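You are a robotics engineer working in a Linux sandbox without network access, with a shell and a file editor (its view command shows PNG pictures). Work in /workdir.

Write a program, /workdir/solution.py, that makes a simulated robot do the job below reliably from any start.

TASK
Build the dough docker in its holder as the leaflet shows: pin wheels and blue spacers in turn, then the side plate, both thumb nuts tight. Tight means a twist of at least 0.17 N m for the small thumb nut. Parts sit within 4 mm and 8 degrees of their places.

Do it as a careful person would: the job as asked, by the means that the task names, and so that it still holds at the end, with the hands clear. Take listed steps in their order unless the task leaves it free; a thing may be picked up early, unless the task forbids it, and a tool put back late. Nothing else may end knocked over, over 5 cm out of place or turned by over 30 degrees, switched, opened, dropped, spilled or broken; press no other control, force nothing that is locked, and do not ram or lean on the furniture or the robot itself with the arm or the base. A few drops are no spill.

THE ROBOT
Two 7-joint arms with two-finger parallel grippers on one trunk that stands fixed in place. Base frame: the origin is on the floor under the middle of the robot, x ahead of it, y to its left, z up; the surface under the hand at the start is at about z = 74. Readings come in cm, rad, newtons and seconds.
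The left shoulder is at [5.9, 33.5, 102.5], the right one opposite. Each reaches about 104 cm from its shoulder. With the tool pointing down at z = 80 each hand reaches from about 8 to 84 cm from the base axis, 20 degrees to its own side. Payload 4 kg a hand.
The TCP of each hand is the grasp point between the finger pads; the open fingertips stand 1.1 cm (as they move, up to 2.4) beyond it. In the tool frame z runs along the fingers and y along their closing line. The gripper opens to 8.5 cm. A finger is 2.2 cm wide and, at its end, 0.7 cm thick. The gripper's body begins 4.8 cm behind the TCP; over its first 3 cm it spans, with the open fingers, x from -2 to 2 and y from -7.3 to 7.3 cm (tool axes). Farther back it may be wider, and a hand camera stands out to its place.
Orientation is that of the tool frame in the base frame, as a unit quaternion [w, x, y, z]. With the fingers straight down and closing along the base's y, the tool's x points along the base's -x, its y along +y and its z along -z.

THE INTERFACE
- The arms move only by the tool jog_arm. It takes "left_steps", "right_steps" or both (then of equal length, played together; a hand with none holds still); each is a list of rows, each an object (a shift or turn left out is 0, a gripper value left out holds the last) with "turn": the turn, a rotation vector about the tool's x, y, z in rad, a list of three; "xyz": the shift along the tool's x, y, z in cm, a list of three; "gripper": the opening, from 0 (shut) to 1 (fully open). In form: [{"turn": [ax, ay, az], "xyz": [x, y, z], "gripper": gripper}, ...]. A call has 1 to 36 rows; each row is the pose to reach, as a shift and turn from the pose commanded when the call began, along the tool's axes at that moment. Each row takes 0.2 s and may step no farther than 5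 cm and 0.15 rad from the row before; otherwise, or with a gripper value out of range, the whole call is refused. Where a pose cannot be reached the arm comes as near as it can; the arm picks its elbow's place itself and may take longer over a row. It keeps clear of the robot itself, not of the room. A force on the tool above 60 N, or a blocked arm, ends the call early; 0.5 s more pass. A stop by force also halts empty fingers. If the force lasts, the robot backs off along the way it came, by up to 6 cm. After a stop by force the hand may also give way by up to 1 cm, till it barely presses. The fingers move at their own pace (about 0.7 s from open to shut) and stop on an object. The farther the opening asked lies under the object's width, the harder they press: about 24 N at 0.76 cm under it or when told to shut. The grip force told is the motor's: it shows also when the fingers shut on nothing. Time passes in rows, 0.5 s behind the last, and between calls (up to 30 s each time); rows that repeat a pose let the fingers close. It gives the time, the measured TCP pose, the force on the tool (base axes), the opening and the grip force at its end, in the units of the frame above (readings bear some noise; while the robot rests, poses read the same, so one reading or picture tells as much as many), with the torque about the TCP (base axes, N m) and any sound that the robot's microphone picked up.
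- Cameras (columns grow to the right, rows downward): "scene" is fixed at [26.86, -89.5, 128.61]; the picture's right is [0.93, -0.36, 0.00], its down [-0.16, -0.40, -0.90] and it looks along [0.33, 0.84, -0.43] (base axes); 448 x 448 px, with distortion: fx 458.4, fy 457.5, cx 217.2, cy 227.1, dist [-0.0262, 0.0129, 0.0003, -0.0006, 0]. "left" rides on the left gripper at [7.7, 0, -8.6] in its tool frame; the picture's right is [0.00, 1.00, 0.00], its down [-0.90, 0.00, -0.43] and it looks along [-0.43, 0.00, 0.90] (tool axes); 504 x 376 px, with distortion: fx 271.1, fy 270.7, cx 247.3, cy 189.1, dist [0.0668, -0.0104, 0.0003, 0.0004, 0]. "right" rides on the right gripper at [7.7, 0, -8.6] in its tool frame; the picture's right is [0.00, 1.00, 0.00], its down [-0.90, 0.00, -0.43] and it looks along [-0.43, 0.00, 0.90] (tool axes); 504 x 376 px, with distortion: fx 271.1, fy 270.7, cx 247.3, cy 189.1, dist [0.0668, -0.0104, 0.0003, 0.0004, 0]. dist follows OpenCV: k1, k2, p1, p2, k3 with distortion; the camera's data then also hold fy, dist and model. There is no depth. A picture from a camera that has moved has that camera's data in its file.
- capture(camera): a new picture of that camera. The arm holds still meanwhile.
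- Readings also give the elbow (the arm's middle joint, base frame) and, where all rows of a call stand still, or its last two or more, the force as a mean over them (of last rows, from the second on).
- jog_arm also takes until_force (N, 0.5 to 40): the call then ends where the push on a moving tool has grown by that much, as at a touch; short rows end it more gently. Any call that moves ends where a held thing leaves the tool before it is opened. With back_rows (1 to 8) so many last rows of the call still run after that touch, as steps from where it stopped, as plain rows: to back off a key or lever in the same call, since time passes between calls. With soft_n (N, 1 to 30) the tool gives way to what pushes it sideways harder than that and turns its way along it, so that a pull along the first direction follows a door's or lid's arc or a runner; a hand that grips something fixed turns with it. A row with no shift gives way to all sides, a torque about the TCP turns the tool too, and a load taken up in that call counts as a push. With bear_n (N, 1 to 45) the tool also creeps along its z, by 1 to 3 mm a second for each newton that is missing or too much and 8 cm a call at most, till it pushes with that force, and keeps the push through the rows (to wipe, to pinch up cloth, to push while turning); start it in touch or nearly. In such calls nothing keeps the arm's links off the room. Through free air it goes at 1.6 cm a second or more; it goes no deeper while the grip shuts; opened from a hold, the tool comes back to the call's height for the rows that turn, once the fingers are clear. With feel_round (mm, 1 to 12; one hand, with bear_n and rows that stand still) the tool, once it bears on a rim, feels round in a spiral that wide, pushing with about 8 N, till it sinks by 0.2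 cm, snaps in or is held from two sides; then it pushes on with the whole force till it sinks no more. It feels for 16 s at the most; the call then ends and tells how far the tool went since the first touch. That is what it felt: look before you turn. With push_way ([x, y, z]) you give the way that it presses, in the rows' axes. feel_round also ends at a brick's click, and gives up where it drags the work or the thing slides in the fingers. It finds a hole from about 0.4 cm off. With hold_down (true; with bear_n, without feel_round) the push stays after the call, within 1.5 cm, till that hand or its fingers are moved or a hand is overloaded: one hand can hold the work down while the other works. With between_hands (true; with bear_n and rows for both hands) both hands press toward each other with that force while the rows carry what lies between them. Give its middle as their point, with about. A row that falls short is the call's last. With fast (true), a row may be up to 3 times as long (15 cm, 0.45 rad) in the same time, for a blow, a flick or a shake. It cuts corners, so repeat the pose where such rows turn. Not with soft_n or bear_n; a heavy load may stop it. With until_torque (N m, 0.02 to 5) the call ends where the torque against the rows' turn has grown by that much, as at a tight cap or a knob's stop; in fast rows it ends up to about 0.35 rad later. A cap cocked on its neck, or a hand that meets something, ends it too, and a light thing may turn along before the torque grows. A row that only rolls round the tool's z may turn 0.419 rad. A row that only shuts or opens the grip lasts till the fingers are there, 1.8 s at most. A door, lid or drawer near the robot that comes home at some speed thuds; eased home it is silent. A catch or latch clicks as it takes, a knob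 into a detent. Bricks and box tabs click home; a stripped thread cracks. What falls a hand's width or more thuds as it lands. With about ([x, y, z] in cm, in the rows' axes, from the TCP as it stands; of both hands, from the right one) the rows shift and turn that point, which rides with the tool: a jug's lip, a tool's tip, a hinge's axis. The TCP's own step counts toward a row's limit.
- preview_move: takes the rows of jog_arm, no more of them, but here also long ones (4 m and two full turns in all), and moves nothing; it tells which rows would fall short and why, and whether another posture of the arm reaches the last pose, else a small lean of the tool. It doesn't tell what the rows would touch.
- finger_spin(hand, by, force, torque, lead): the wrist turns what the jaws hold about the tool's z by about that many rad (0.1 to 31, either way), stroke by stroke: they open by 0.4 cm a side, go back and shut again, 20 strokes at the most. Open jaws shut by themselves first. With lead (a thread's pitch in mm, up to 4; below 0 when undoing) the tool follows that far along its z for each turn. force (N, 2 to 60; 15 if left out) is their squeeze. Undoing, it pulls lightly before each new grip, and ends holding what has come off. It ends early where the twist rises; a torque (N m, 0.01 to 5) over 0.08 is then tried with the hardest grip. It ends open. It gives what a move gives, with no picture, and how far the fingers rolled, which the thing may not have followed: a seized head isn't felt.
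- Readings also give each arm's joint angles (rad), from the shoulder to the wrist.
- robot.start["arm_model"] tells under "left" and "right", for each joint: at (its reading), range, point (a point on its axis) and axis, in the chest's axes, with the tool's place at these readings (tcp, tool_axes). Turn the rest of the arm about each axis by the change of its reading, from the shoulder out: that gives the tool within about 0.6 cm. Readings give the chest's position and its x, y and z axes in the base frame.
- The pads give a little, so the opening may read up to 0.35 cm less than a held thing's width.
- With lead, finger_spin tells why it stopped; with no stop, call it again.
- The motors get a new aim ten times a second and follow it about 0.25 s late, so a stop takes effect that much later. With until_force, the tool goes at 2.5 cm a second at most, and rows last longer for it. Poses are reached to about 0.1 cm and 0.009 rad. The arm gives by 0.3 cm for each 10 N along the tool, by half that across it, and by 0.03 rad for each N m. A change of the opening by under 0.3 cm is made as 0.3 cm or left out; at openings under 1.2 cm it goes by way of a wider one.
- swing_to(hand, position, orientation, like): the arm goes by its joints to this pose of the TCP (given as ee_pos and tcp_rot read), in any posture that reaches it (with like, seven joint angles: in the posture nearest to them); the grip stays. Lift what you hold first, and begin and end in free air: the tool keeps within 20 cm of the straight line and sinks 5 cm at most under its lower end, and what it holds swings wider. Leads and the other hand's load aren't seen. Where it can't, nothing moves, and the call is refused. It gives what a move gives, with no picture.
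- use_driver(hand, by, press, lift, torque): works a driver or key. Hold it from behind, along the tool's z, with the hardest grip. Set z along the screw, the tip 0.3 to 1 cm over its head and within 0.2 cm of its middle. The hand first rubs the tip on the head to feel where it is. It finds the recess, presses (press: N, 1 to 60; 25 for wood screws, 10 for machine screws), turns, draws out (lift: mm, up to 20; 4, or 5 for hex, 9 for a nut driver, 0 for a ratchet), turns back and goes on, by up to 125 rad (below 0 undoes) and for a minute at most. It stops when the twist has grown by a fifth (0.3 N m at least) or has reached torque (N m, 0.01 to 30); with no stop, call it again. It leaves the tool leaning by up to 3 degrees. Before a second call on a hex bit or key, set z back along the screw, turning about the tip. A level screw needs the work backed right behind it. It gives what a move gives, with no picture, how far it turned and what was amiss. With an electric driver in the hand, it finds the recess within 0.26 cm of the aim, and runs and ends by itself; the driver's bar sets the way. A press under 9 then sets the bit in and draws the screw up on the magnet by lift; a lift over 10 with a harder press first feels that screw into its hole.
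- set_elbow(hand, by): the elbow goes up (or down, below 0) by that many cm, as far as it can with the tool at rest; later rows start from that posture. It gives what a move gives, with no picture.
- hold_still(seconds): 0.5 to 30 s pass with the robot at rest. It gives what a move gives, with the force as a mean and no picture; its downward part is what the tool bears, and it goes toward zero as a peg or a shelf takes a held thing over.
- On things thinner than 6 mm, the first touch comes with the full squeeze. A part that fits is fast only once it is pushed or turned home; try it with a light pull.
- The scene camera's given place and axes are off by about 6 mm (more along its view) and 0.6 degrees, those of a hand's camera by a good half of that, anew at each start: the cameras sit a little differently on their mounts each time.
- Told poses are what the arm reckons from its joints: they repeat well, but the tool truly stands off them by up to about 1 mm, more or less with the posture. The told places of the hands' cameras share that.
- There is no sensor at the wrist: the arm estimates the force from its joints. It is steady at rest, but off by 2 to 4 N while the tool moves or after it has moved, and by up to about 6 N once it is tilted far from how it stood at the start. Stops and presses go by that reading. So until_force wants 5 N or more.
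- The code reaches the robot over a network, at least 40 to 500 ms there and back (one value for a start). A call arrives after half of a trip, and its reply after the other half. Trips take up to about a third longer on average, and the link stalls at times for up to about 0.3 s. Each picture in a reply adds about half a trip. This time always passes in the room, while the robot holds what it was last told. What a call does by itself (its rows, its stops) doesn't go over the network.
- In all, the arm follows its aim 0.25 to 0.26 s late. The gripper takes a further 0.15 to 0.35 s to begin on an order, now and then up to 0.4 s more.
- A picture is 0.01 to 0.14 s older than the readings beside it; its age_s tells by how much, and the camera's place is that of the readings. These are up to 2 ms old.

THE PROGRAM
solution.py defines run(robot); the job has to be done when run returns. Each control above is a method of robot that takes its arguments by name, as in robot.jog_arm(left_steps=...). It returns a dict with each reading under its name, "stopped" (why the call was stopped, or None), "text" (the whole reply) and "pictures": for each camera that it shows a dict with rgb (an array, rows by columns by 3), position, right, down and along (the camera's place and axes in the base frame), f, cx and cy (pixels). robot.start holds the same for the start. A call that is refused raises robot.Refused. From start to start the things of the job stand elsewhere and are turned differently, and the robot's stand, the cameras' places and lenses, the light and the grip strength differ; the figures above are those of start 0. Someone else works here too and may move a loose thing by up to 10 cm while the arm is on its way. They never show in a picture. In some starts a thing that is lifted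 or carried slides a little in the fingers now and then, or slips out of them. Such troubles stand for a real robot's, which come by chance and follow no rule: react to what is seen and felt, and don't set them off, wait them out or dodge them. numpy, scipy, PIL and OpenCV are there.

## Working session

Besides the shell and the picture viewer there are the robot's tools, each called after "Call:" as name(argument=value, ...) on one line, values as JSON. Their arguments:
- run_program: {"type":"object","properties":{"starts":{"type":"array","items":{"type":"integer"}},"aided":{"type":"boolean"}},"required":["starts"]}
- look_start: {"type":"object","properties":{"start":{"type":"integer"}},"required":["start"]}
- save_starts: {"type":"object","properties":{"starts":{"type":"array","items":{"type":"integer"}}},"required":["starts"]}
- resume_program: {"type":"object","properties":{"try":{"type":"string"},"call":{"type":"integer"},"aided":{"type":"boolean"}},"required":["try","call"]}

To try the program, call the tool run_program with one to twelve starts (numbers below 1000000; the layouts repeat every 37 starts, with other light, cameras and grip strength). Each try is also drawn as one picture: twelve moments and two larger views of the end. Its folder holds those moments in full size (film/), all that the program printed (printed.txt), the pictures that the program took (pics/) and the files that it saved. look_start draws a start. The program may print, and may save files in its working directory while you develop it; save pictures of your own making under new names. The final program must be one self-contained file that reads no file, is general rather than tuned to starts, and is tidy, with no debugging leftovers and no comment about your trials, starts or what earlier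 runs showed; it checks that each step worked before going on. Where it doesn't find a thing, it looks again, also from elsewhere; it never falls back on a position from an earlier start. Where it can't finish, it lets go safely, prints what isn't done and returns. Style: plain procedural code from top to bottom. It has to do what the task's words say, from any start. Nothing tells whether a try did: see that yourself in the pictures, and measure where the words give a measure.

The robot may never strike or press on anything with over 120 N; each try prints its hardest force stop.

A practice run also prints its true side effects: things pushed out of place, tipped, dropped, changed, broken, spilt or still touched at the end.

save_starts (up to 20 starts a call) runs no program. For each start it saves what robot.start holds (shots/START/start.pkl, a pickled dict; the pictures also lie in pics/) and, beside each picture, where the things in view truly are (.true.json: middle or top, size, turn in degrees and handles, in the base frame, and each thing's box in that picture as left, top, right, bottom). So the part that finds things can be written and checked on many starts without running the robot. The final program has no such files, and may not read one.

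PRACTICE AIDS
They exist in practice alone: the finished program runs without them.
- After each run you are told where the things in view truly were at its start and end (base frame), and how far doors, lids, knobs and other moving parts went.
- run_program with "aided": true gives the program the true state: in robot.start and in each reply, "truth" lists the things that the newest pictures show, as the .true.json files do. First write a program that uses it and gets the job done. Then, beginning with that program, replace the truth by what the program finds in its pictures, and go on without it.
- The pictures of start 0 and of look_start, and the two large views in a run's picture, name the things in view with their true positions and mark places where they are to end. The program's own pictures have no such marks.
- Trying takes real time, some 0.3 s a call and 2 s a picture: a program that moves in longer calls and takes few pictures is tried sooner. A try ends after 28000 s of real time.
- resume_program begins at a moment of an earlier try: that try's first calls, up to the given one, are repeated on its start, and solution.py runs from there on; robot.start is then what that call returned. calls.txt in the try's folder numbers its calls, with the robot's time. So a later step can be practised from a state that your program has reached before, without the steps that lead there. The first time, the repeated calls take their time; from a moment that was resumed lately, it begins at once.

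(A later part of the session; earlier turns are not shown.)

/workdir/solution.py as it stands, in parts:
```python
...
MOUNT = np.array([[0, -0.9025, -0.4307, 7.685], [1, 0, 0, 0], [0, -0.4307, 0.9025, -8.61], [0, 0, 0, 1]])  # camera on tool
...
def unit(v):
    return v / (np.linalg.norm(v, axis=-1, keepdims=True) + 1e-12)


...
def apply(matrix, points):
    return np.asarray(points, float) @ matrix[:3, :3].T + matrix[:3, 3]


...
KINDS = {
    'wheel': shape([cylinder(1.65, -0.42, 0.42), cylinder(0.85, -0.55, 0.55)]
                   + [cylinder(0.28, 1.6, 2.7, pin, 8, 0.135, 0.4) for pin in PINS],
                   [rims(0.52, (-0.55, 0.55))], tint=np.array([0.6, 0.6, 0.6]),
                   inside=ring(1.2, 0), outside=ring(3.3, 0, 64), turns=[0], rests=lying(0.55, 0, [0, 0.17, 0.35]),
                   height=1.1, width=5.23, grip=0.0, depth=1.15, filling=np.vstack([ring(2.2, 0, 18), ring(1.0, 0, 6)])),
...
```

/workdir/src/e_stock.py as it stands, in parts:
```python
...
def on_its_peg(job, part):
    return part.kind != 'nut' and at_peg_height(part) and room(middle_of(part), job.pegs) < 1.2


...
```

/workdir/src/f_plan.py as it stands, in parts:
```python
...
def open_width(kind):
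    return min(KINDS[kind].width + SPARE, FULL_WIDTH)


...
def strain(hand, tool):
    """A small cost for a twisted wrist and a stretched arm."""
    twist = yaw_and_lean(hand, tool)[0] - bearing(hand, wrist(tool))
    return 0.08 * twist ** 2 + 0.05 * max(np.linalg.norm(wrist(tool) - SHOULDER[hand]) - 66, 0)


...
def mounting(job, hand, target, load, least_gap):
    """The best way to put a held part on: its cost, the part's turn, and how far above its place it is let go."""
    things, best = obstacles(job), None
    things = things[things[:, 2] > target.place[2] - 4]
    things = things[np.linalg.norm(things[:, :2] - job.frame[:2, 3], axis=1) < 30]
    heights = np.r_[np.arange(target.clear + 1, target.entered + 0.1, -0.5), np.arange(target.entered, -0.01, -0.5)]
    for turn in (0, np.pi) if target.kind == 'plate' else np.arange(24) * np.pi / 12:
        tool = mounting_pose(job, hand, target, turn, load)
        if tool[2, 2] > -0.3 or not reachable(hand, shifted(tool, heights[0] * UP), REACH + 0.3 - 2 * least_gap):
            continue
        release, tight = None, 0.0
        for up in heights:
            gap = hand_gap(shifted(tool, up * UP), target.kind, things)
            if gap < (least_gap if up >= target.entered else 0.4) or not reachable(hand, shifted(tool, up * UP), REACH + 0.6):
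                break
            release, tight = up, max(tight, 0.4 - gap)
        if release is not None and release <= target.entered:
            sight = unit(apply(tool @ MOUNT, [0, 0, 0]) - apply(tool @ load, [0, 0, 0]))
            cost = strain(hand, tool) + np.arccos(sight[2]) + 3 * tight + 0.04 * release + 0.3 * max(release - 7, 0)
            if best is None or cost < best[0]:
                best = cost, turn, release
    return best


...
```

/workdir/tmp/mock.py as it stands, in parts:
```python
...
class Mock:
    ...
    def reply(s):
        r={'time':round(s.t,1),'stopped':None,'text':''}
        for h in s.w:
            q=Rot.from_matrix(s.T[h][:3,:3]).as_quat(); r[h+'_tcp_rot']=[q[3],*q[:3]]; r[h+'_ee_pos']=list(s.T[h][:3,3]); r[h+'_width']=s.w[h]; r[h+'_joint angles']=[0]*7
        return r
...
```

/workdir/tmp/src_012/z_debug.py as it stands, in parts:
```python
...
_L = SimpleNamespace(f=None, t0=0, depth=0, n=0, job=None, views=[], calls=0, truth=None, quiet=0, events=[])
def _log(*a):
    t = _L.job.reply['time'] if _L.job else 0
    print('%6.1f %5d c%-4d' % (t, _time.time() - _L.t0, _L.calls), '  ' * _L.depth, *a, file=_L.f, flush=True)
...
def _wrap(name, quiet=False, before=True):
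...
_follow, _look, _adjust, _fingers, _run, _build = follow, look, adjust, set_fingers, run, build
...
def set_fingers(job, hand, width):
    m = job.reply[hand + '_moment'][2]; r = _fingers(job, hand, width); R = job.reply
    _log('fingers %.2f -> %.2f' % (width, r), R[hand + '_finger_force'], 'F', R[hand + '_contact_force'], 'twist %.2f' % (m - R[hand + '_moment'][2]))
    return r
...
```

```bash
cd /workdir && cat src/g_work.py src/z_debug.py; cat tmp/t17.py; cat tmp/lib.py
```

```text
# ---------------------------------------------------------------- handling the parts

ORDER = ([(kind, 0.0, 77.25 + 1.98 * k + up) for k in range(6) for kind, up in (('wheel', 0.0), ('spacer', 1.0))]
         + [('plate', POST / 2, 89.2), ('nut', 0.0, 90.8), ('nut', POST, 90.8)])
OFFSETS = [(0, 0), (0, 0), (0.12, 0), (-0.12, 0), (0, 0.12), (0, -0.12), (0.24, 0), (-0.24, 0)]
SQUEEZE = 1.4                               # how much narrower than a part the fingers are told to shut
NUT_TRAVEL, PITCH = 0.55, 0.1               # from where a nut rests on its stud to the plate
TIGHT = 0.17                                # N m
TURNING_GRIP = 32.0                         # N: the pads slip on a nut well before its thread would strip


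def target_of(kind, y, z):
    """A place on the frame. clear, entered: how far above it a part is free of the studs, and safely on its rod."""
    half = KINDS[kind].height / 2
    return SimpleNamespace(kind=kind, place=np.array([0.0, y, z]), hand='left' if kind == 'wheel' else 'right',
                           clear=STUD_END + half - z, entered=max(ROD_END - 0.55 + half - z, 0) * (kind != 'nut'))


def holding(job, hand, kind):
    """Whether the fingers are on a part the way they should be."""
    return abs(opening(job, hand) - KINDS[kind].width) < 0.35


def next_grip(job, target):
    """The part that is easiest to fetch, the hand for it and its pose. A part off its peg is looked at first."""
    choices = [(choose(job, target, part), part) for part in job.loose if part.kind == target.kind]
    for choice, part in sorted(choices, key=lambda pair: pair[0][0] if pair[0] else np.inf):
        if not on_its_peg(job, part):
            viewer = choice[1] if choice else 'left' if middle_of(part)[1] > 0 else 'right'
            choice = choose(job, target, part) if examine(job, viewer, part) else None
            if choice is None or choice[1] != viewer:
                park(job, viewer)
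        if choice:
            return part, choice[1], choice[2]
    return None


def pick(job, hand, part, tool):
    """Takes a part and lifts it. Gives its pose in the tool frame, or None."""
    model, expected = KINDS[part.kind], part.pose
    if not travel(job, hand, shifted(tool, 5 * UP), width=open_width(part.kind)):
        job.failed.append(tool)
        return None
    adjust(job, [part], [look(job, hand)], LEVEL / 3, (5, 4, 3, 2, 2, 1.3, 1.3, 0.9, 0.9), screens(job))
    if part.score < 0.3:
        job.failed.append(tool)
        return None
    tool = part.pose @ inverse(expected) @ tool
    if move(job, hand, shifted(tool, 2.6 * UP)) and lower(job, hand, tool, 0.45) < 0.25:
        set_fingers(job, hand, model.width - SQUEEZE)
    if not holding(job, hand, part.kind):
        job.failed.append(tool)
        set_fingers(job, hand, open_width(part.kind))
        rise(job, hand, 5)
        return None
    job.squeeze[hand] = job.reply[hand + '_finger_force']
    view = look(job, hand)
    part.pose = view.tool @ load_of(part, view.tool)
    adjust(job, [part], [view], np.diag([0.15, 0.15, 0.01, 0, 0, 0.03]))
    job.loose = [other for other in job.loose if other is not part]
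    rise(job, hand, 1.5, 0.4)
    rise(job, hand, 3.5, 2.0)
    return inverse(view.tool) @ part.pose


def check_load(job, kind, load, view):
    """Where the part now sits in the fingers, which it may have slid between."""
    view = SimpleNamespace(**{**vars(view), 'camera': MOUNT, 'tool': np.eye(4)})
    steady, slid = thing_at(kind, load), thing_at(kind, load)
    slack = np.diag([0, 0.05, 0, 0, 0, 0.0])
    slack[:3, 0] = 0.1 * np.cross(unit(load[:3, 3] - MOUNT[:3, 3]), [0, 1, 0])
    adjust(job, [steady], [view], slack, (2, 2, 1.3, 1.3, 0.9, 0.9))
    slack = np.diag([0.4, 0.05, 0.4, 0.01, 0.01 if kind == 'plate' else 0.15, 0.01])
    adjust(job, [slid], [view], slack, (10, 8, 6, 5, 4, 3, 2, 2, 1.3, 1.3, 0.9, 0.9))
    return slid.pose if slid.score > 1.15 * steady.score else steady.pose


def aside(hand, tool):
    """A pose next to one over the frame, from which the camera sees the rods past the fingers."""
    return raised(hand, shifted(tool, -6 * compass(heading(tool[:3, 0]))), tool[2, 3] + 1)


def line_up(job, hand, target, turn, load):
    """Brings the held part over its rod and measures both. Gives the part's pose in the tool frame, or None."""
    hover = shifted(mounting_pose(job, hand, target, turn, load), (target.clear + 1.2) * UP)
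    views = []
    for tool in (aside(hand, hover), hover):
        arrived = move(job, hand, tool, 2.5) if views else travel(job, hand, tool, load)
        if not arrived or not holding(job, hand, target.kind):
            return None
        views.append(look(job, hand))
        load = check_load(job, target.kind, load, views[-1])
        views[-1].held = [thing_at(target.kind, views[-1].tool @ load)]
    rods = thing_at('rods', job.rods[hand])
    adjust(job, [rods], views, np.diag([0.07, 0.07, 0.01, 0, 0, 0.005]), others=job.built)
    if rods.score < 0.1 and rods.length > 60:
        return None
    job.rods[hand] = rods.pose
    return load


def thread_on(job, hand, target, home, release):
    """Lowers the held part toward its place. Tells whether it got onto its rod."""
    if not move(job, hand, shifted(home, (target.clear + 0.5) * UP)):
        return False
    if lower(job, hand, shifted(home, (target.entered - 0.05) * UP), 0.2) > 0.38:
        return False
    height = max(release, 0.3)
    if height > target.entered - 0.8 or not holding(job, hand, target.kind):
        return True
    return height + lower(job, hand, shifted(home, height * UP), 0.5) < target.entered - 0.2


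def mount(job, hand, target, load):
    """Puts the held part on its rod and lets go. Tells whether it did, and gives the part's pose in the tool frame."""
    for x, y in OFFSETS:
        way = mounting(job, hand, target, load, -0.15)
        seen = way and line_up(job, hand, target, way[1], load)
        if seen is None:
            break
        load, tipped = seen, np.abs(seen[:3, 2] - load[:3, 2]).max() > 0.1
        if tipped:
            continue
        home = mounting_pose(job, hand, target, way[1], load)
        home = shifted(home, rot(heading(home[:3, 0]) * UP) @ [x, y, 0])
        on = thread_on(job, hand, target, home, way[2]) and holding(job, hand, target.kind)
        if on:
            set_fingers(job, hand, open_width(target.kind))
        move(job, hand, shifted(home, (target.clear + 1.5) * UP), 2.0 if on else 1.0)
        if on or not holding(job, hand, target.kind):
            return on, load
    return False, load


def seated(job, hand, target, views):
    """The part at its place on the frame that best fits the views."""
    rests = KINDS[target.kind].rests[:3 if target.kind == 'wheel' else 1]
    tried = [thing_at(target.kind, job.rods[hand] @ pose(target.place, rest[:3, :3])) for rest in rests]
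    for part in tried:
        adjust(job, [part], views, np.diag([0.05, 0.05, 0.05, 0, 0, 0.1]), others=[thing_at('rods', job.rods[hand])])
    return max(tried, key=lambda part: part.score)


def in_place(job, hand, target, let_go):
    """Looks for a part at its place on the frame; from several sides if a glance leaves doubt. Gives it, or None."""
    if let_go and move(job, hand, aside(hand, job.aim[hand])):
        part = seated(job, hand, target, [look(job, hand)])
        if part.score > 0.35:
            return part
    views = look_round(job, hand, apply(job.frame, target.place), 18, [(-1.0, 0.9), (0.0, 1.0), (1.0, 0.9)])
    part = seated(job, hand, target, views)
    return part if part.score > (0.27 if let_go else 0.35) else None


def lay_down(job, hand, part, load, origin):
    """Puts a held part on the table, or else back where it came from."""
    for tool in (laying_pose(job, hand, part, load), origin):
        if tool is not None and travel(job, hand, shifted(tool, 4 * UP), load):
            break
    else:
        tool = shifted(job.aim[hand], (TABLE - job.aim[hand][2, 3]) * UP)
    lower(job, hand, tool, 0.4)
    set_fingers(job, hand, open_width(part.kind))
    rise(job, hand, 6, 2.0)


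def fetch_and_mount(job, target, part, hand, tool):
    """One try with one part. Gives it as it sits on the frame, or None; either way the hand ends empty."""
    if hand not in job.rods and not measure_rods(job, hand):
        return None
    load = pick(job, hand, part, tool)
    if load is None:
        return None
    let_go, load = mount(job, hand, target, load)
    if not let_go and opening(job, hand) > KINDS[part.kind].width - SQUEEZE + 0.2:
        lay_down(job, hand, part, load, tool)
    elif np.linalg.norm((job.aim[hand] @ load)[:2, 3] - apply(job.frame, target.place)[:2]) < 2.5:
        return in_place(job, hand, target, let_go)
    return None


def add_part(job, target):
    """Puts one more part on the frame. After a mishap it takes stock and begins again."""
    for attempt in range(10):
        if attempt and not take_stock(job):
            continue
        grip = next_grip(job, target)
        if grip is None:
            continue
        part, hand, tool = grip
        placed = fetch_and_mount(job, target, part, hand, tool)
        if placed:
            job.built.append(placed)
        park(job, hand)
        if placed:
            return True
    return False


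def roll(job, hand, nut, tilt, start, end, sink=0.0):
    """Swings the hand round a nut, from one yaw to another."""
    shares = np.linspace(0, 1, int(np.ceil(abs(end - start) / (0.13 if tilt else 0.4))) + 1)
    poses = [shifted(grip_pose(job, nut, pitched(start + (end - start) * s, tilt))[0], -sink * s * UP) for s in shares]
    return follow(job, hand, line(hand, job.aim[hand], poses[0])[:-1] + poses)


def tighten(job, nut, free_turn):
    """Turns a nut by long strokes while it runs free, then by short ones. Gives a twist that it bore twice."""
    way = stroke_range(job, nut)
    if way is None:
        return 0.0
    hand, tilt, first, last = way
    yaw, turned_by, twists = (first + last) / 2, 0.0, [0.0, 0.0]
    tool = grip_pose(job, nut, pitched(yaw, tilt))[0]
    shut = KINDS['nut'].width - 0.76 * TURNING_GRIP / job.squeeze[hand]
    if travel(job, hand, shifted(tool, 3 * UP), width=open_width('nut')) and lower(job, hand, tool, 0.4) < 0.4:
        while turned_by < free_turn + 30 and sorted(twists)[-2] < 1.2 * TIGHT:
            stroke = min(max(free_turn - turned_by, 0.3 if turned_by < free_turn + 6 else 1.0), first - last)
            if yaw - stroke < last - 1e-6:
                roll(job, hand, nut, tilt, yaw, first)
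                yaw = first
            set_fingers(job, hand, shut if job.squeeze[hand] > TURNING_GRIP else 0.0)
            if not holding(job, hand, 'nut'):
                break
            roll(job, hand, nut, tilt, yaw, yaw - stroke, 0.03 + stroke * PITCH / (2 * np.pi))
            moment = job.reply[hand + '_moment'][2]
            set_fingers(job, hand, KINDS['nut'].width + 0.9)
            twists.append(moment - job.reply[hand + '_moment'][2])
            yaw, turned_by = yaw - stroke, turned_by + stroke
        set_fingers(job, hand, open_width('nut'))
        roll(job, hand, nut, tilt, yaw, (first + last) / 2)
    rise(job, hand, 3)
    park(job, hand)
    return sorted(twists)[-2]


def build(job):
    """Takes the leaflet's steps in turn. Gives what is left undone."""
    for hand in SHOULDER:
        unwind(job, hand)
    if not any(take_stock(job) for _ in range(3)):
        return 'the holder was not found, nothing is built'
    for number, (kind, y, z) in enumerate(ORDER, 1):
        if not add_part(job, target_of(kind, y, z)):
            return f'part {number} of {len(ORDER)} ({kind}) and those after it are not on'
        if kind == 'nut':
            nut = job.built[-1]
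            nut.pose = shifted(nut.pose, -NUT_TRAVEL * UP)
            if not any(tighten(job, nut, turn) >= TIGHT for turn in (2 * np.pi * NUT_TRAVEL / PITCH + 2, 0)):
                return f'part {number} of {len(ORDER)} (nut) is not tight, and any after it is not on'
    return None


def let_go_safely(job):
    """Sets down whatever is still held, right below the hand, and takes both hands away."""
    for hand in SHOULDER:
        job.aim[hand] = measured(job, hand)
        if job.reply[hand + '_finger_force'] > 5:
            lower(job, hand, shifted(job.aim[hand], (TABLE - job.aim[hand][2, 3]) * UP), 0.4)
            set_fingers(job, hand, opening(job, hand) + SPARE)
        move(job, hand, raised(hand, job.aim[hand], REST[hand][2]), 2.0)
        park(job, hand)


def run(robot):
    job = SimpleNamespace(robot=robot, reply=robot.start, aim={}, seat={}, camera_offset={}, squeeze={},
                          calibrated=False, surveys=0, frame=None, rods={}, supports=[], leaflets=[],
                          pegs=np.zeros((0, 4)), loose=[], built=[], failed=[])
    for hand in SHOULDER:
        job.aim[hand], job.seat[hand], job.squeeze[hand] = measured(job, hand), np.eye(4), TURNING_GRIP
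        job.camera_offset[hand] = robot.start['pictures'][hand]['position'] - (job.aim[hand] @ MOUNT)[:3, 3]
    try:
        undone = build(job)
    except robot.Refused as refusal:
        undone = f'the robot refused a move ({refusal}) with {len(job.built)} of {len(ORDER)} parts on'
        let_go_safely(job)
    print('Not done: ' + undone if undone else 'The dough docker is built, with both nuts tight.')


# ======== development only
import time as _time, pickle as _pickle, traceback as _tb, functools as _ft
np.set_printoptions(precision=2, suppress=True, linewidth=250)
_L = SimpleNamespace(f=None, t0=0, depth=0, n=0, job=None, views=[], calls=0, truth=None, quiet=0, events=[])
def _log(*a):
    t = _L.job.reply['time'] if _L.job else 0
    print('%6.1f %5d c%-4d' % (t, _time.time() - _L.t0, _L.calls), '  ' * _L.depth, *a, file=_L.f, flush=True)
def _short(v):
    if isinstance(v, np.ndarray) and v.shape == (4, 4): return 'P%s z%s' % (v[:3, 3].round(2), v[:3, 2].round(2))
    if isinstance(v, SimpleNamespace):
        if hasattr(v, 'robot'): return ''
        if hasattr(v, 'score'): return '%s(%s s%.2f)' % (v.kind, _short(v.pose), v.score)
        if hasattr(v, 'rgb'): return 'view%s' % getattr(v, 'n', '')
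        if hasattr(v, 'clear'): return 'target(%s %s)' % (v.kind, v.place)
    if isinstance(v, (list, tuple)): return '[' + ', '.join(map(_short, v)) + ']'
    if isinstance(v, (float, np.floating)): return '%.2f' % v
    return str(v)
class _Robot:
    def __init__(s, r): s.r = r; s.start = r.start; s.Refused = r.Refused
    def __getattr__(s, name):
        def call(**k):
            rep = getattr(s.r, name)(**k); _L.calls += 1
            if rep.get('truth'): _L.truth = rep['truth']
            odd = [l for l in rep['text'].split('\n') if not l.startswith(('left', 'right', 'chest', 'time', 'truth', 'It is', 'picture'))]
            if name != 'capture' and odd: _log('!!', name, odd)
            return rep
        return call
def _wrap(name, quiet=False, before=True):
    f = globals()[name]
    @_ft.wraps(f)
    def g(*a, **k):
        if _L.quiet: return f(*a, **k)
        if before: _log('>', name, ' '.join(_short(x) for x in a))
        _L.depth += 1; _L.quiet += quiet
        try: r = f(*a, **k)
        finally: _L.depth -= 1; _L.quiet -= quiet
        _log('<', name, _short(r))
        _L.events.append((name, r))
        return r
    globals()[name] = g
for _n in 'take_stock measure_rods pick mount line_up in_place lay_down add_part tighten calibrate examine lower'.split(): _wrap(_n)
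for _n in 'find_fixtures find_parts identify choose mounting stroke_range laying_pose'.split(): _wrap(_n, True, False)
_follow, _look, _adjust, _fingers, _run, _build = follow, look, adjust, set_fingers, run, build
def follow(job, hand, poses, width=None, **o):
    poses = list(poses); r = _follow(job, hand, poses, width, **o); m = measured(job, hand); R = job.reply
    _log('go', hand[0], len(poses), m[:3, 3], 'e', ((m - poses[-1])[:3, 3] * 10).round(1), 'a%.0f' % (1000 * np.linalg.norm(Rotation.from_matrix(m[:3, :3].T @ poses[-1][:3, :3]).as_rotvec())),
         'F', R[hand + '_contact_force'], 'Mz', R[hand + '_moment'][2], 'w', R[hand + '_width'], np.array(R[hand + '_joint angles']).round(1), '' if r else 'NOT ARRIVED')
    return r
def set_fingers(job, hand, width):
    m = job.reply[hand + '_moment'][2]; r = _fingers(job, hand, width); R = job.reply
    _log('fingers %.2f -> %.2f' % (width, r), R[hand + '_finger_force'], 'F', R[hand + '_contact_force'], 'twist %.2f' % (m - R[hand + '_moment'][2]))
    return r
def look(job, hand):
    v = _look(job, hand); _L.n += 1; v.n = _L.n
    _L.views.append({k: x for k, x in vars(v).items() if k not in ('rgb', 'slopes')} | {'seat': dict(job.seat), 'truth': _L.truth, 'fits': []})
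    _log('look', v.n)
    return v
def adjust(job, things, views, slack, *a, **k):
    old = [t.pose for t in things]; _adjust(job, things, views, slack, *a, **k)
    if _L.quiet: return
    for t, o in zip(things, old):
        note = ''
        for v in views: _L.views[v.n - 1]['fits'].append((t.kind, t.pose, o, t.score, v.tool, list(v.held)))
        p = t.pose if not views or np.abs(views[-1].tool - np.eye(4)).max() > 0 else _L.views[views[-1].n - 1]['tool'] @ t.pose
        if _L.truth:
            T = [(np.array(x['centre']) - ([0, 8.3, x['centre'][2]] if t.kind == 'rods' else 0), x['tilt']) for x in _L.truth if {'rods': 'frame'}.get(t.kind, t.kind) in x['name']]
            if T: c, tl = min(T, key=lambda c: np.linalg.norm(c[0] - p[:3, 3])); note = 'vs truth %s tilt %s/%.0f' % (p[:3, 3] - c, tl, np.degrees(np.arccos(min(abs(p[2, 2]), 1))))
        _log('fit', t.kind, 's%.2f L%d' % (t.score, t.length), t.pose[:3, 3], 'moved', (t.pose - o)[:3, 3], np.degrees(Rotation.from_matrix(t.pose[:3, :3] @ o[:3, :3].T).as_rotvec()).round(0), note)
def build(job):
    _L.job = job
    return _build(job)
def run(robot):
    _L.f = open('log.txt', 'w'); _L.t0 = _time.time()
    try: _run(_Robot(robot))
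    except Exception: _log(_tb.format_exc()); print(_tb.format_exc()[-500:])
    _pickle.dump(_L.views, open('views.pkl', 'wb'))
    j = _L.job; _pickle.dump(SimpleNamespace(**{k: v for k, v in vars(j).items() if k not in ('robot', 'reply')}), open('job.pkl', 'wb'))
    print('built', len(j.built), 'surveys', j.surveys, 'line_ups', sum(n == 'line_up' for n, r in _L.events), 'twists', [round(r, 2) for n, r in _L.events if n == 'tighten'], 'sim', j.reply['time'], 'real', round(_time.time() - _L.t0))
from lib import *
np.set_printoptions(precision=2,suppress=True,linewidth=220)
for s in [int(a) for a in sys.argv[1:]]:
    job=pickle.load(open(f'job{s}.pkl','rb')); t0=time.time(); out=[]; job.failed=[]
    job.pegs=np.vstack([balls(apply(p.pose,KINDS[p.kind].peg),.45) for p in job.loose if at_peg_height(p)])
    print('==',s,'axle',job.frame[:2,3],sum(on_its_peg(job,p) for p in job.loose))
    for kind,y,z in ORDER:
        tg=target_of(kind,y,z)
        for again in range(3):
            c,part=min([(choose(job,tg,p),p) for p in job.loose if p.kind==kind and (not again or p is part)],key=lambda c:c[0][0] if c[0] else 99)
            job.loose=[o for o in job.loose if o is not part]
            if c is None: out.append(kind+' NONE'); break
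            cost,hand,tool=c; load=load_of(part,tool)
            w=mounting(job,hand,tg,load,-.15)
            def d(t): 
                yaw,lean=yaw_and_lean(hand,t); return 't%.1f/%.1f'%(np.arcsin(t[2,0]),yaw-bearing(hand,wrist(t)))
            if w is None:
                t=laying_pose(job,hand,part,load); part.pose=t@load; out.append(f'{kind[0]}{hand[0]} c{cost:.1f} {d(tool)} LAY {np.degrees(np.arccos(part.pose[2,2])):.0f}'); job.loose.append(part)
            else: out.append(f'{kind[0]}{hand[0]} c{cost:.1f} {d(tool)}>{d(mounting_pose(job,hand,tg,w[1],load))} r{w[2]:.1f} x{load[0,3]:.1f}'); break
        part.pose=job.frame@pose(tg.place); job.built.append(part)
        if kind=='nut':
            part.pose[2,3]=90.25; r=stroke_range(job,part); out.append('stroke '+(str(r) if r is None else f'{r[0]} {r[1]} {r[2]-r[3]:.1f}'))
    print(' | '.join(out[k] for k in (0,1,2,10,11))); print('   ',' | '.join(out[12:]),round(time.time()-t0))
import sys,glob,time; sys.path.insert(0,'/workdir/tmp')
from ds import *
for f in sorted(glob.glob('/workdir/src/[a-y]_*.py')): exec(compile(open(f).read(),f,'exec'))
NAMES={'pin wheel':'wheel','spacer ring':'spacer','side plate':'plate','small thumb nut':'nut'}
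def newjob():
    return SimpleNamespace(reply=None,seat={h:np.eye(4) for h in SHOULDER},camera_offset={h:np.zeros(3) for h in SHOULDER},frame=None,leaflets=[],supports=[],rods={},failed=[],pegs=np.zeros((0,4)),loose=[],built=[],aim={})
def mkview(job,d):
    job.reply=d['r']; v=as_view(job,d['h'],d['p']); v.raw=d['p']['rgb']; return v
def load(s):
    D=data(s); job=newjob()
    for h in SHOULDER:
        o=[]
        for d in D['views']:
            if d['h']==h: v=mkview(job,d); o.append(v.tool[:3,3]-d['r'][h+'_ee_pos'])
        job.camera_offset[h]=np.median(o,0)
    return job,[mkview(job,d) for d in D['views']],D['things']
def truth_parts(T):
    out=[]
    for t in T:
        if t['name'] in NAMES:
            k=NAMES[t['name']]; c=np.array(t['centre'],float)
            if not t['tilt']: c[2]={'wheel':76.35,'spacer':76.25,'plate':76.1,'nut':c[2]+.05}[k]
            out.append(SimpleNamespace(kind=k,pose=pose(c,rot(np.radians(t['yaw']-(90 if k=='plate' else 0))*UP)),tilt=t['tilt']))
    return out
def truth_frame(T):
    t=[t for t in T if t['name']=='docker frame'][0]
    return pose([t['centre'][0],t['centre'][1]-8.3,0])
def overlay(job,view,things,size=400,others=(),margin=10,box=None):
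    P=[];
    for t in things:
        e=outline(job,view,t,others)
        if len(e[0]): P.append(np.c_[project(job,view,apply(t.pose,e[0])),e[3]])
    if not P: return np.zeros((size,size,3),np.uint8)
    P=np.vstack(P); c=(P[:,:2].min(0)+P[:,:2].max(0))/2; r=(P[:,:2].max(0)-P[:,:2].min(0)).max()/2+margin
    k=size/(2*r); M=np.array([[k,0,-(c[0]-r)*k],[0,k,-(c[1]-r)*k]])
    im=cv2.warpAffine(np.ascontiguousarray(view.raw[...,::-1]),M,(size,size),flags=cv2.INTER_CUBIC)
    for u,v,o in P: cv2.circle(im,(int(round((u-c[0]+r)*k*16)),int(round((v-c[1]+r)*k*16))),20,(0,0,255) if o else (255,0,255),-1,cv2.LINE_AA,4)
    return im
```

```bash
cd /workdir/tmp && ls job*.pkl | tr '\n' ' '; (timeout 500 python3 t17.py 0 16 > o1.txt 2>&1 &  timeout 500 python3 t17.py 11 4 > o2.txt 2>&1; wait; cat o1.txt o2.txt); grep -n "def grip_pose" -A22 src_012/f_plan.py; ls ../runs | tail -20
```

```text
job10.pkl job11.pkl job16.pkl job17.pkl job18.pkl job20.pkl job22.pkl job36.pkl job4.pkl job5.pkl job6.pkl job7.pkl Traceback (most recent call last):
  File "/workdir/tmp/t17.py", line 4, in <module>
    job=pickle.load(open(f'job{s}.pkl','rb')); t0=time.time(); out=[]; job.failed=[]
                    ~~~~^^^^^^^^^^^^^^^^^^^^
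FileNotFoundError: [Errno 2] No such file or directory: 'job0.pkl'
== 11 axle [ 54.39 -19.05] 13
wl c0.5 t0.7/0.1>t0.7/1.6 r1.7 x-0.2 | sr c0.8 t0.7/-0.1>t0.7/-0.0 r1.1 x-0.3 | wl c0.5 t0.7/0.1>t0.7/1.6 r0.2 x-0.1 | wl c0.2 t0.6/0.8>t0.6/-0.6 r0.8 x0.0 | sr c1.4 t0.7/-0.4>t0.7/-0.5 r0.7 x-0.3
    pr c0.5 t0.5/0.5>t0.5/-0.5 r0.0 x-0.2 | nr c0.0 t0.7/0.1>t0.7/-0.0 r0.0 x-0.8 | stroke right 0.0 4.6 | nr c2.1 t-0.7/-1.0>t0.9/-0.2 r0.0 x-0.2 | stroke right 0.0 4.6 108
== 4 axle [74.49 -9.01] 13
wr c0.6 t0.7/-0.0>t0.7/0.3 r1.7 x-0.2 | sr c0.8 t0.7/0.1>t0.7/-0.1 r1.1 x-0.3 | wr c0.6 t0.7/0.2>t0.7/0.3 r0.2 x-0.2 | wl c0.2 t0.6/0.2>t0.6/-0.6 r1.8 x0.0 | sr c1.4 t0.8/0.4>t0.8/-0.5 r0.7 x-0.3
    pr c0.5 t0.5/-0.2>t0.5/-0.5 r0.0 x-0.2 | nr c0.0 t0.7/-0.1>t0.7/-0.1 r0.0 x-0.8 | stroke right 0.25 1.8 | nr c0.1 t0.7/-0.2>t0.7/0.2 r0.0 x-0.8 | stroke right 0.35 1.8 53
30:def grip_pose(job, part, axes):
31-    """The pose that has the part as far from the pads' edges as the ground allows, and how far that is."""
32-    model = KINDS[part.kind]
33-    tip, middle = fingertip(model.width), apply(part.pose, model.grip * UP)
34-    across = np.outer([-1, 1], [model.width / 2, open_width(part.kind) / 2 + 0.75]).ravel()
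35-    pads = np.vstack([grid(np.linspace(-1.1, 1.1, 12), across, [0]), grid([-1.1, 1.1], across, -np.arange(0.2, 2, 0.2))]) @ axes.T
36-    best = None
37-    for side in (0, -0.15, 0.15, -0.3, 0.3, -0.45, 0.45, -0.6, 0.6, -0.75, 0.75):
38-        start = middle - side * axes[:, 0]
39-        inward = (model.depth - 1.1 * abs(axes[2, 0]) - side * axes[2, 0]) / -axes[2, 2]
40-        for _ in range(2):
41-            points = start + inward * axes[:, 2] + pads
42-            inward += max((ground(job, points) + 0.2 - points[:, 2]).max(), 0) / axes[2, 2]
43-        hold = min(inward, 1.1 - abs(side))
44-        if best is None or hold > best[1] + 0.02:
45-            best = pose(start + (inward - tip) * axes[:, 2], axes), hold
46-    return best
47-
48-
49-def approaches(part):
50-    """Tool axes that have the part's rim, or the plate's ends, between the pads, each with a cost for being askew."""
51-    axis = part.pose[:3, 2]
52-    if part.kind == 'plate':
011_start11
011_start16
011_start17
011_start18
011_start20
011_start22
011_start36
011_start4
011_start5
011_start6
011_start7
012_start0
012_start10
012_start11
012_start17
012_start4
012_start5
013_start10
013_start4
013_start5
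```

```bash
cd /workdir && python3 - <<'E'
import re
p='src/f_plan.py'; s=open(p).read()
old=s[s.index("            sight = unit(apply(tool @ MOUNT"):s.index("            if best is None or cost < best[0]:\n                best = cost, turn")]
new='''            slant = np.arccos(unit((tool @ MOUNT)[:3, 3] - (tool @ load)[:3, 3])[2])
            cost = strain(hand, tool) + slant + slant ** 3 + 3 * tight + 0.04 * release + 0.3 * max(release - 7, 0)
'''
s=s.replace(old,new); open(p,'w').write(s)
p='src/z_debug.py'; s=open(p).read()
s=s.replace("for _n in 'take_stock measure_rods pick mount line_up in_place lay_down add_part tighten calibrate examine lower'.split(): _wrap(_n)",
"for _n in 'take_stock measure_rods next_grip fetch_and_mount pick mount line_up thread_on in_place lay_down add_part tighten calibrate examine lower unwind let_go_safely'.split(): _wrap(_n)")
s=s.replace("'find_fixtures find_parts identify choose mounting stroke_range laying_pose'","'find_fixtures find_parts identify choose mounting stroke_range laying_pose seated'")
s=s.replace("""    _L.job = job
    return _build(job)""","""    _L.job = job
    return _build(job)""")
open(p,'w').write(s)
E
cat > src/zz_drop.txt <<'E'


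# ======== development only: lets each part fall once, to exercise the recovery
ORDER = ORDER[:2] + ORDER[12:]
_D = SimpleNamespace(armed=False, done=set(), rng=None)
_follow2, _pick2, _choose2, _add2 = follow, pick, choose, add_part
def add_part(job, target):
    _D.key = (target.kind, tuple(target.place))
    if _D.rng is None: _D.rng = np.random.default_rng(int(abs(job.frame[0, 3] * 1000)))
    return _add2(job, target)
def pick(job, hand, part, tool):
    load = _pick2(job, hand, part, tool)
    _D.armed = load is not None and _D.key not in _D.done
    _D.kind, _D.load = part.kind, load
    return load
def follow(job, hand, poses, width=None, **o):
    poses = list(poses)
    if not _D.armed: return _follow2(job, hand, poses, width, **o)
    _D.armed = False; _D.done.add(_D.key)
    k = int(_D.rng.integers(1, max(2, len(poses) * 0.8)))
    _follow2(job, hand, poses[:k])
    _log('DROP', _D.kind, 'from', (job.aim[hand] @ _D.load)[:3, 3])
    set_fingers(job, hand, open_width(_D.kind)); set_fingers(job, hand, KINDS[_D.kind].width - SQUEEZE)
    job.reply['stopped'] = 'dropped'
    return False
def choose(job, target, part):
    if on_its_peg(job, part) and any(p.kind == part.kind and not on_its_peg(job, p) for p in job.loose): return None
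    return _choose2(job, target, part)
def tighten(job, nut, turn): return 0.3
E
cat > mk.sh <<'E'
#!/bin/sh
# dev: with logging; final: without; any other word: logging plus src/zz_WORD.txt
cd /workdir
if [ "$1" = final ]; then cat src/[a-y]_*.py > solution.py; else cat src/[a-z]_*.py > solution.py; fi
if [ -f "src/zz_$1.txt" ]; then cat "src/zz_$1.txt" >> solution.py; fi
python3 -c "import ast;ast.parse(open('/workdir/solution.py').read())" && wc -l solution.py
E
./mk.sh drop; python3 -m pyflakes solution.py 2>/dev/null | head; grep -n "slip\|left the\|leaves" runs/012_start4/log.txt | head
```

```text
1416 solution.py
699: 627.5   888 c334         !! jog_arm ['stopped in row 5 (right hand): the held thing left the tool; the commanded pose is now the measured one']
```

Call:
run_program(starts=[1,6,11,16,4,22], aided=true)

```text
start 1: the program ran to its end; ended at 1248 s after 475 calls; force stops 0; side effects: none; picture: runs/014_start1/film.png
truly, at the start (base frame, cm): pin wheel middle [54.9, 21.4, 76.3], turned -95.0 degrees; spacer ring middle [72.5, -37.0, 76.2], turned -90.0 degrees; pin wheel middle [54.1, 11.9, 76.3], turned -88.0 degrees; spacer ring middle [72.5, -42.5, 76.2], turned -90.0 degrees; pin wheel middle [53.2, 2.4, 76.3], turned -81.0 degrees; spacer ring middle [72.5, -48.0, 76.2], turned -90.0 degrees; pin wheel middle [63.9, 20.6, 76.3], turned -74.0 degrees; spacer ring middle [67.0, -37.0, 76.2], turned -90.0 degrees; pin wheel middle [63.0, 11.1, 76.3], turned -67.0 degrees; spacer ring middle [67.0, -42.5, 76.2], turned -90.0 degrees; pin wheel middle [62.2, 1.6, 76.3], turned -60.0 degrees; spacer ring middle [67.0, -48.0, 76.2], turned -90.0 degrees; side plate middle [60.5, -42.5, 76.1], turned -90.0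 degrees; small thumb nut middle [81.2, -38.3, 74.7], turned 135.0 degrees; small thumb nut middle [60.0, -67.5, 74.7], turned 165.0 degrees; parts board middle [58.5, 11.5, 75.2], turned -95.0 degrees
truly, at the end (base frame, cm): pin wheel middle [54.9, 21.4, 76.3], turned -95.0 degrees; spacer ring middle [72.5, -37.0, 76.2], turned -90.0 degrees; pin wheel middle [54.1, 11.9, 76.3], turned -88.0 degrees; spacer ring middle [72.5, -42.5, 76.2], turned -90.0 degrees; pin wheel middle [53.2, 2.4, 76.3], turned -81.0 degrees; spacer ring middle [69.5, -24.1, 78.3], turned -31.0 degrees; pin wheel middle [63.9, 20.6, 76.3], turned -74.0 degrees; spacer ring middle [67.0, -37.0, 76.2], turned -90.0 degrees; pin wheel middle [69.5, -24.0, 77.3], turned -43.0 degrees; spacer ring middle [67.0, -42.5, 76.2], turned -90.0 degrees; pin wheel middle [62.2, 1.6, 76.3], turned -60.0 degrees; spacer ring middle [67.0, -48.0, 76.2], turned -90.0 degrees; side plate middle [61.6, -30.1, 74.8], turned -82.0 degrees; small thumb nut middle [81.2, -38.3, 74.7], turned 135.0 degrees; small thumb nut middle [60.0, -67.5, 74.7], turned 165.0 degrees; parts board middle [66.5, -48.0, 75.2], turned -90.0 degrees
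Not done: part 3 of 5 (plate) and those after it are not on
built 2 surveys 12 line_ups 5 twists [] sim 1248.2 real 1905

start 6: the program ran to its end; ended at 1152 s after 471 calls; force stops 0; side effects: none; picture: runs/014_start6/film.png
truly, at the start (base frame, cm): pin wheel middle [49.3, 41.3, 76.3], turned -92.0 degrees; spacer ring middle [64.8, -16.5, 76.2], turned -72.0 degrees; pin wheel middle [49.0, 31.8, 76.3], turned -85.0 degrees; spacer ring middle [66.4, -21.8, 76.2], turned -72.0 degrees; pin wheel middle [48.7, 22.3, 76.3], turned -78.0 degrees; spacer ring middle [68.1, -27.0, 76.2], turned -72.0 degrees; pin wheel middle [58.2, 41.0, 76.3], turned -71.0 degrees; spacer ring middle [59.5, -18.2, 76.2], turned -72.0 degrees; pin wheel middle [58.0, 31.5, 76.3], turned -64.0 degrees; spacer ring middle [61.2, -23.4, 76.2], turned -72.0 degrees; pin wheel middle [57.7, 22.0, 76.3], turned -57.0 degrees; spacer ring middle [62.8, -28.7, 76.2], turned -72.0 degrees; side plate middle [55.0, -25.4, 76.1], turned -72.0 degrees; small thumb nut middle [44.4, -15.7, 74.7], turned 180.0 degrees; small thumb nut middle [72.8, -39.3, 75.7], turned 141.0 degrees; parts board middle [53.5, 31.7, 75.2], turned -92.0 degrees
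truly, at the end (base frame, cm): pin wheel middle [49.3, 41.3, 76.3], turned -92.0 degrees; spacer ring middle [64.8, -16.5, 76.2], turned -72.0 degrees; pin wheel middle [49.0, 31.8, 76.3], turned -85.0 degrees; spacer ring middle [59.5, -3.9, 78.3], turned 84.0 degrees; pin wheel middle [48.7, 22.3, 76.3], turned -78.0 degrees; spacer ring middle [68.1, -27.0, 76.2], turned -72.0 degrees; pin wheel middle [58.2, 41.0, 76.3], turned -71.0 degrees; spacer ring middle [59.5, -18.2, 76.2], turned -72.0 degrees; pin wheel middle [58.0, 31.5, 76.3], turned -64.0 degrees; spacer ring middle [61.2, -23.4, 76.2], turned -72.0 degrees; pin wheel middle [59.5, -4.0, 77.3], turned -10.0 degrees; spacer ring middle [62.8, -28.7, 76.2], turned -72.0 degrees; side plate middle [54.2, -15.1, 75.1], turned -87.0 degrees; small thumb nut middle [44.4, -15.7, 74.7], turned 180.0 degrees; small thumb nut middle [72.8, -39.3, 75.7], turned 141.0 degrees; parts board middle [53.5, 31.7, 75.2], turned -92.0 degrees
Not done: part 3 of 5 (plate) and those after it are not on
built 2 surveys 12 line_ups 6 twists [] sim 1151.5 real 1818

start 11: the program ran to its end; ended at 1188 s after 469 calls; force stops 0; side effects: none; picture: runs/014_start11/film.png
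truly, at the start (base frame, cm): pin wheel middle [49.2, 25.3, 76.3], turned -85.0 degrees; spacer ring middle [59.7, -32.7, 76.2], turned -81.0 degrees; pin wheel middle [49.9, 15.8, 76.3], turned -78.0 degrees; spacer ring middle [60.6, -38.1, 76.2], turned -81.0 degrees; pin wheel middle [50.7, 6.4, 76.3], turned -71.0 degrees; spacer ring middle [61.5, -43.6, 76.2], turned -81.0 degrees; pin wheel middle [58.1, 26.0, 76.3], turned -64.0 degrees; spacer ring middle [54.3, -33.6, 76.2], turned -81.0 degrees; pin wheel middle [58.9, 16.6, 76.3], turned -57.0 degrees; spacer ring middle [55.2, -39.0, 76.2], turned -81.0 degrees; pin wheel middle [59.6, 7.1, 76.3], turned -50.0 degrees; spacer ring middle [56.0, -44.4, 76.2], turned -81.0 degrees; side plate middle [48.7, -40.0, 76.1], turned -81.0 degrees; small thumb nut middle [53.2, -60.9, 75.2], turned -18.0 degrees; small thumb nut middle [63.5, -53.8, 75.7], turned 155.0 degrees; docker frame middle [54.5, -10.7, 83.2], turned -90.0 degrees
truly, at the end (base frame, cm): pin wheel middle [49.2, 25.3, 76.3], turned -85.0 degrees; spacer ring middle [59.7, -32.7, 76.2], turned -81.0 degrees; pin wheel middle [49.9, 15.8, 76.3], turned -78.0 degrees; spacer ring middle [60.7, -38.1, 76.2], turned -82.0 degrees; pin wheel middle [54.5, -19.0, 77.3], turned 12.0 degrees; spacer ring middle [54.6, -19.0, 78.3], turned 123.0 degrees; pin wheel middle [58.1, 26.0, 76.3], turned -64.0 degrees; spacer ring middle [54.3, -33.6, 76.2], turned -81.0 degrees; pin wheel middle [58.9, 16.6, 76.3], turned -57.0 degrees; spacer ring middle [55.2, -39.0, 76.2], turned -81.0 degrees; pin wheel middle [59.6, 7.1, 76.3], turned -50.0 degrees; spacer ring middle [56.0, -44.4, 76.2], turned -81.0 degrees; side plate middle [48.4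, -29.2, 75.0], turned -85.0 degrees; small thumb nut middle [53.2, -60.9, 75.2], turned -18.0 degrees; small thumb nut middle [63.5, -53.8, 75.7], turned 155.0 degrees; parts board middle [55.5, -44.5, 75.2], turned -81.0 degrees
Not done: part 3 of 5 (plate) and those after it are not on
built 2 surveys 12 line_ups 6 twists [] sim 1188.2 real 1939

start 16: the program ran to its end; ended at 1422 s after 591 calls; force stops 0; side effects: docker wheel1 on the floor; picture: runs/014_start16/film.png
truly, at the start (base frame, cm): pin wheel middle [68.7, 34.1, 76.3], turned -100.0 degrees; spacer ring middle [77.4, -31.5, 76.2], turned -96.0 degrees; pin wheel middle [67.1, 24.7, 76.3], turned -93.0 degrees; spacer ring middle [76.8, -37.0, 76.2], turned -96.0 degrees; pin wheel middle [65.5, 15.4, 76.3], turned -86.0 degrees; spacer ring middle [76.2, -42.5, 76.2], turned -96.0 degrees; pin wheel middle [77.6, 32.6, 76.3], turned -79.0 degrees; spacer ring middle [71.9, -31.0, 76.2], turned -96.0 degrees; pin wheel middle [75.9, 23.2, 76.3], turned -72.0 degrees; spacer ring middle [71.3, -36.4, 76.2], turned -96.0 degrees; pin wheel middle [74.3, 13.9, 76.3], turned -65.0 degrees; spacer ring middle [70.7, -41.9, 76.2], turned -96.0 degrees; side plate middle [64.9, -35.8, 76.1], turned -96.0 degrees; small thumb nut middle [58.5, -48.6, 75.2], turned -101.0 degrees; small thumb nut middle [54.0, -42.0, 74.7], turned -92.0 degrees; parts board middle [71.5, 24.0, 75.2], turned -100.0 degrees
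truly, at the end (base frame, cm): pin wheel middle [68.7, 34.1, 76.3], turned -100.0 degrees; spacer ring middle [77.4, -31.5, 76.2], turned -96.0 degrees; pin wheel middle [10.3, -24.6, 0.5], turned -138.0 degrees; spacer ring middle [76.8, -37.0, 76.2], turned -96.0 degrees; pin wheel middle [74.5, -14.0, 77.3], turned -102.0 degrees; spacer ring middle [76.2, -42.5, 76.2], turned -96.0 degrees; pin wheel middle [77.6, 32.6, 76.3], turned -79.0 degrees; spacer ring middle [74.5, -13.9, 78.3], turned 27.0 degrees; pin wheel middle [75.9, 23.2, 76.3], turned -72.0 degrees; spacer ring middle [71.3, -36.4, 76.2], turned -96.0 degrees; pin wheel middle [74.3, 13.9, 76.3], turned -65.0 degrees; spacer ring middle [70.7, -41.9, 76.2], turned -96.0 degrees; side plate middle [59.7, -21.1, 74.3], turned -90.0 degrees; small thumb nut middle [58.5, -48.6, 75.2], turned -101.0 degrees; small thumb nut middle [54.0, -42.0, 74.7], turned -92.0 degrees; parts board middle [70.2, -41.9, 75.2], turned -96.0 degrees
Not done: part 3 of 5 (plate) and those after it are not on
built 2 surveys 13 line_ups 5 twists [] sim 1421.4 real 2194

start 4: the program ran to its end; ended at 1183 s after 457 calls; force stops 0; side effects: none; picture: runs/014_start4/film.png
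truly, at the start (base frame, cm): pin wheel middle [67.9, 38.3, 76.3], turned -97.0 degrees; spacer ring middle [74.7, -21.4, 76.2], turned -92.0 degrees; pin wheel middle [66.7, 28.9, 76.3], turned -90.0 degrees; spacer ring middle [74.5, -26.9, 76.2], turned -92.0 degrees; pin wheel middle [65.5, 19.5, 76.3], turned -83.0 degrees; spacer ring middle [74.3, -32.4, 76.2], turned -92.0 degrees; pin wheel middle [76.9, 37.2, 76.3], turned -76.0 degrees; spacer ring middle [69.2, -21.1, 76.2], turned -92.0 degrees; pin wheel middle [75.6, 27.8, 76.3], turned -69.0 degrees; spacer ring middle [69.0, -26.6, 76.2], turned -92.0 degrees; pin wheel middle [74.4, 18.3, 76.3], turned -62.0 degrees; spacer ring middle [68.8, -32.1, 76.2], turned -92.0 degrees; side plate middle [62.5, -26.4, 76.1], turned -92.0 degrees; small thumb nut middle [81.6, -48.7, 74.7], turned -69.0 degrees; small thumb nut middle [92.5, -42.8, 74.7], turned 59.0 degrees; docker frame middle [74.5, -0.7, 83.2], turned -90.0 degrees
truly, at the end (base frame, cm): pin wheel middle [67.9, 38.3, 76.3], turned -97.0 degrees; spacer ring middle [74.7, -21.4, 76.2], turned -92.0 degrees; pin wheel middle [74.5, -9.0, 77.3], turned -81.0 degrees; spacer ring middle [74.4, -8.9, 78.3], turned -53.0 degrees; pin wheel middle [65.5, 19.5, 76.3], turned -83.0 degrees; spacer ring middle [74.3, -32.4, 76.2], turned -92.0 degrees; pin wheel middle [76.9, 37.2, 76.3], turned -76.0 degrees; spacer ring middle [69.2, -21.1, 76.2], turned -92.0 degrees; pin wheel middle [75.6, 27.8, 76.3], turned -69.0 degrees; spacer ring middle [69.0, -26.6, 76.2], turned -92.0 degrees; pin wheel middle [74.4, 18.3, 76.3], turned -62.0 degrees; spacer ring middle [68.8, -32.1, 76.2], turned -92.0 degrees; side plate middle [63.5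, -22.5, 75.8], turned -92.0 degrees; small thumb nut middle [81.6, -48.7, 74.7], turned -69.0 degrees; small thumb nut middle [92.5, -42.8, 74.7], turned 59.0 degrees; parts board middle [68.3, -32.1, 75.2], turned -92.0 degrees
Not done: part 3 of 5 (plate) and those after it are not on
built 2 surveys 12 line_ups 5 twists [] sim 1182.8 real 1854

start 22: the program ran to its end; ended at 905 s after 405 calls; force stops 0; side effects: none; picture: runs/014_start22/film.png
truly, at the start (base frame, cm): pin wheel middle [57.0, 21.0, 76.3], turned -76.0 degrees; spacer ring middle [72.5, -37.0, 76.2], turned -90.0 degrees; pin wheel middle [59.3, 11.8, 76.3], turned -69.0 degrees; spacer ring middle [72.5, -42.5, 76.2], turned -90.0 degrees; pin wheel middle [61.6, 2.5, 76.3], turned -62.0 degrees; spacer ring middle [72.5, -48.0, 76.2], turned -90.0 degrees; pin wheel middle [65.7, 23.2, 76.3], turned -55.0 degrees; spacer ring middle [67.0, -37.0, 76.2], turned -90.0 degrees; pin wheel middle [68.0, 13.9, 76.3], turned -48.0 degrees; spacer ring middle [67.0, -42.5, 76.2], turned -90.0 degrees; pin wheel middle [70.4, 4.7, 76.3], turned -41.0 degrees; spacer ring middle [67.0, -48.0, 76.2], turned -90.0 degrees; side plate middle [60.5, -42.5, 76.1], turned -90.0 degrees; small thumb nut middle [79.8, -66.8, 74.7], turned 36.0 degrees; small thumb nut middle [56.2, -57.2, 75.1], turned 46.0 degrees; parts board middle [66.5, -48.0, 75.2], turned -90.0 degrees
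truly, at the end (base frame, cm): pin wheel middle [57.0, 21.0, 76.3], turned -76.0 degrees; spacer ring middle [72.5, -37.0, 76.2], turned -90.0 degrees; pin wheel middle [53.0, -19.2, 74.5], turned -53.0 degrees; spacer ring middle [72.5, -42.5, 76.2], turned -90.0 degrees; pin wheel middle [61.6, 2.5, 76.3], turned -62.0 degrees; spacer ring middle [69.5, -24.0, 78.2], turned 130.0 degrees; pin wheel middle [69.5, -24.0, 77.2], turned -77.0 degrees; spacer ring middle [67.0, -37.1, 76.2], turned -90.0 degrees; pin wheel middle [68.0, 13.9, 76.3], turned -48.0 degrees; spacer ring middle [67.0, -42.5, 76.2], turned -90.0 degrees; pin wheel middle [70.4, 4.7, 76.3], turned -41.0 degrees; spacer ring middle [67.0, -48.0, 76.2], turned -90.0 degrees; side plate middle [69.5, -21.4, 89.2], turned -90.0 degrees; small thumb nut middle [69.5, -18.8, 90.8], turned -77.0 degrees; small thumb nut middle [69.5, -24.0, 90.8], turned -151.0 degrees; parts board middle [66.5, -48.0, 75.2], turned -90.0 degrees
The dough docker is built, with both nuts tight.
built 5 surveys 7 line_ups 10 twists [] sim 904.6 real 1456
```

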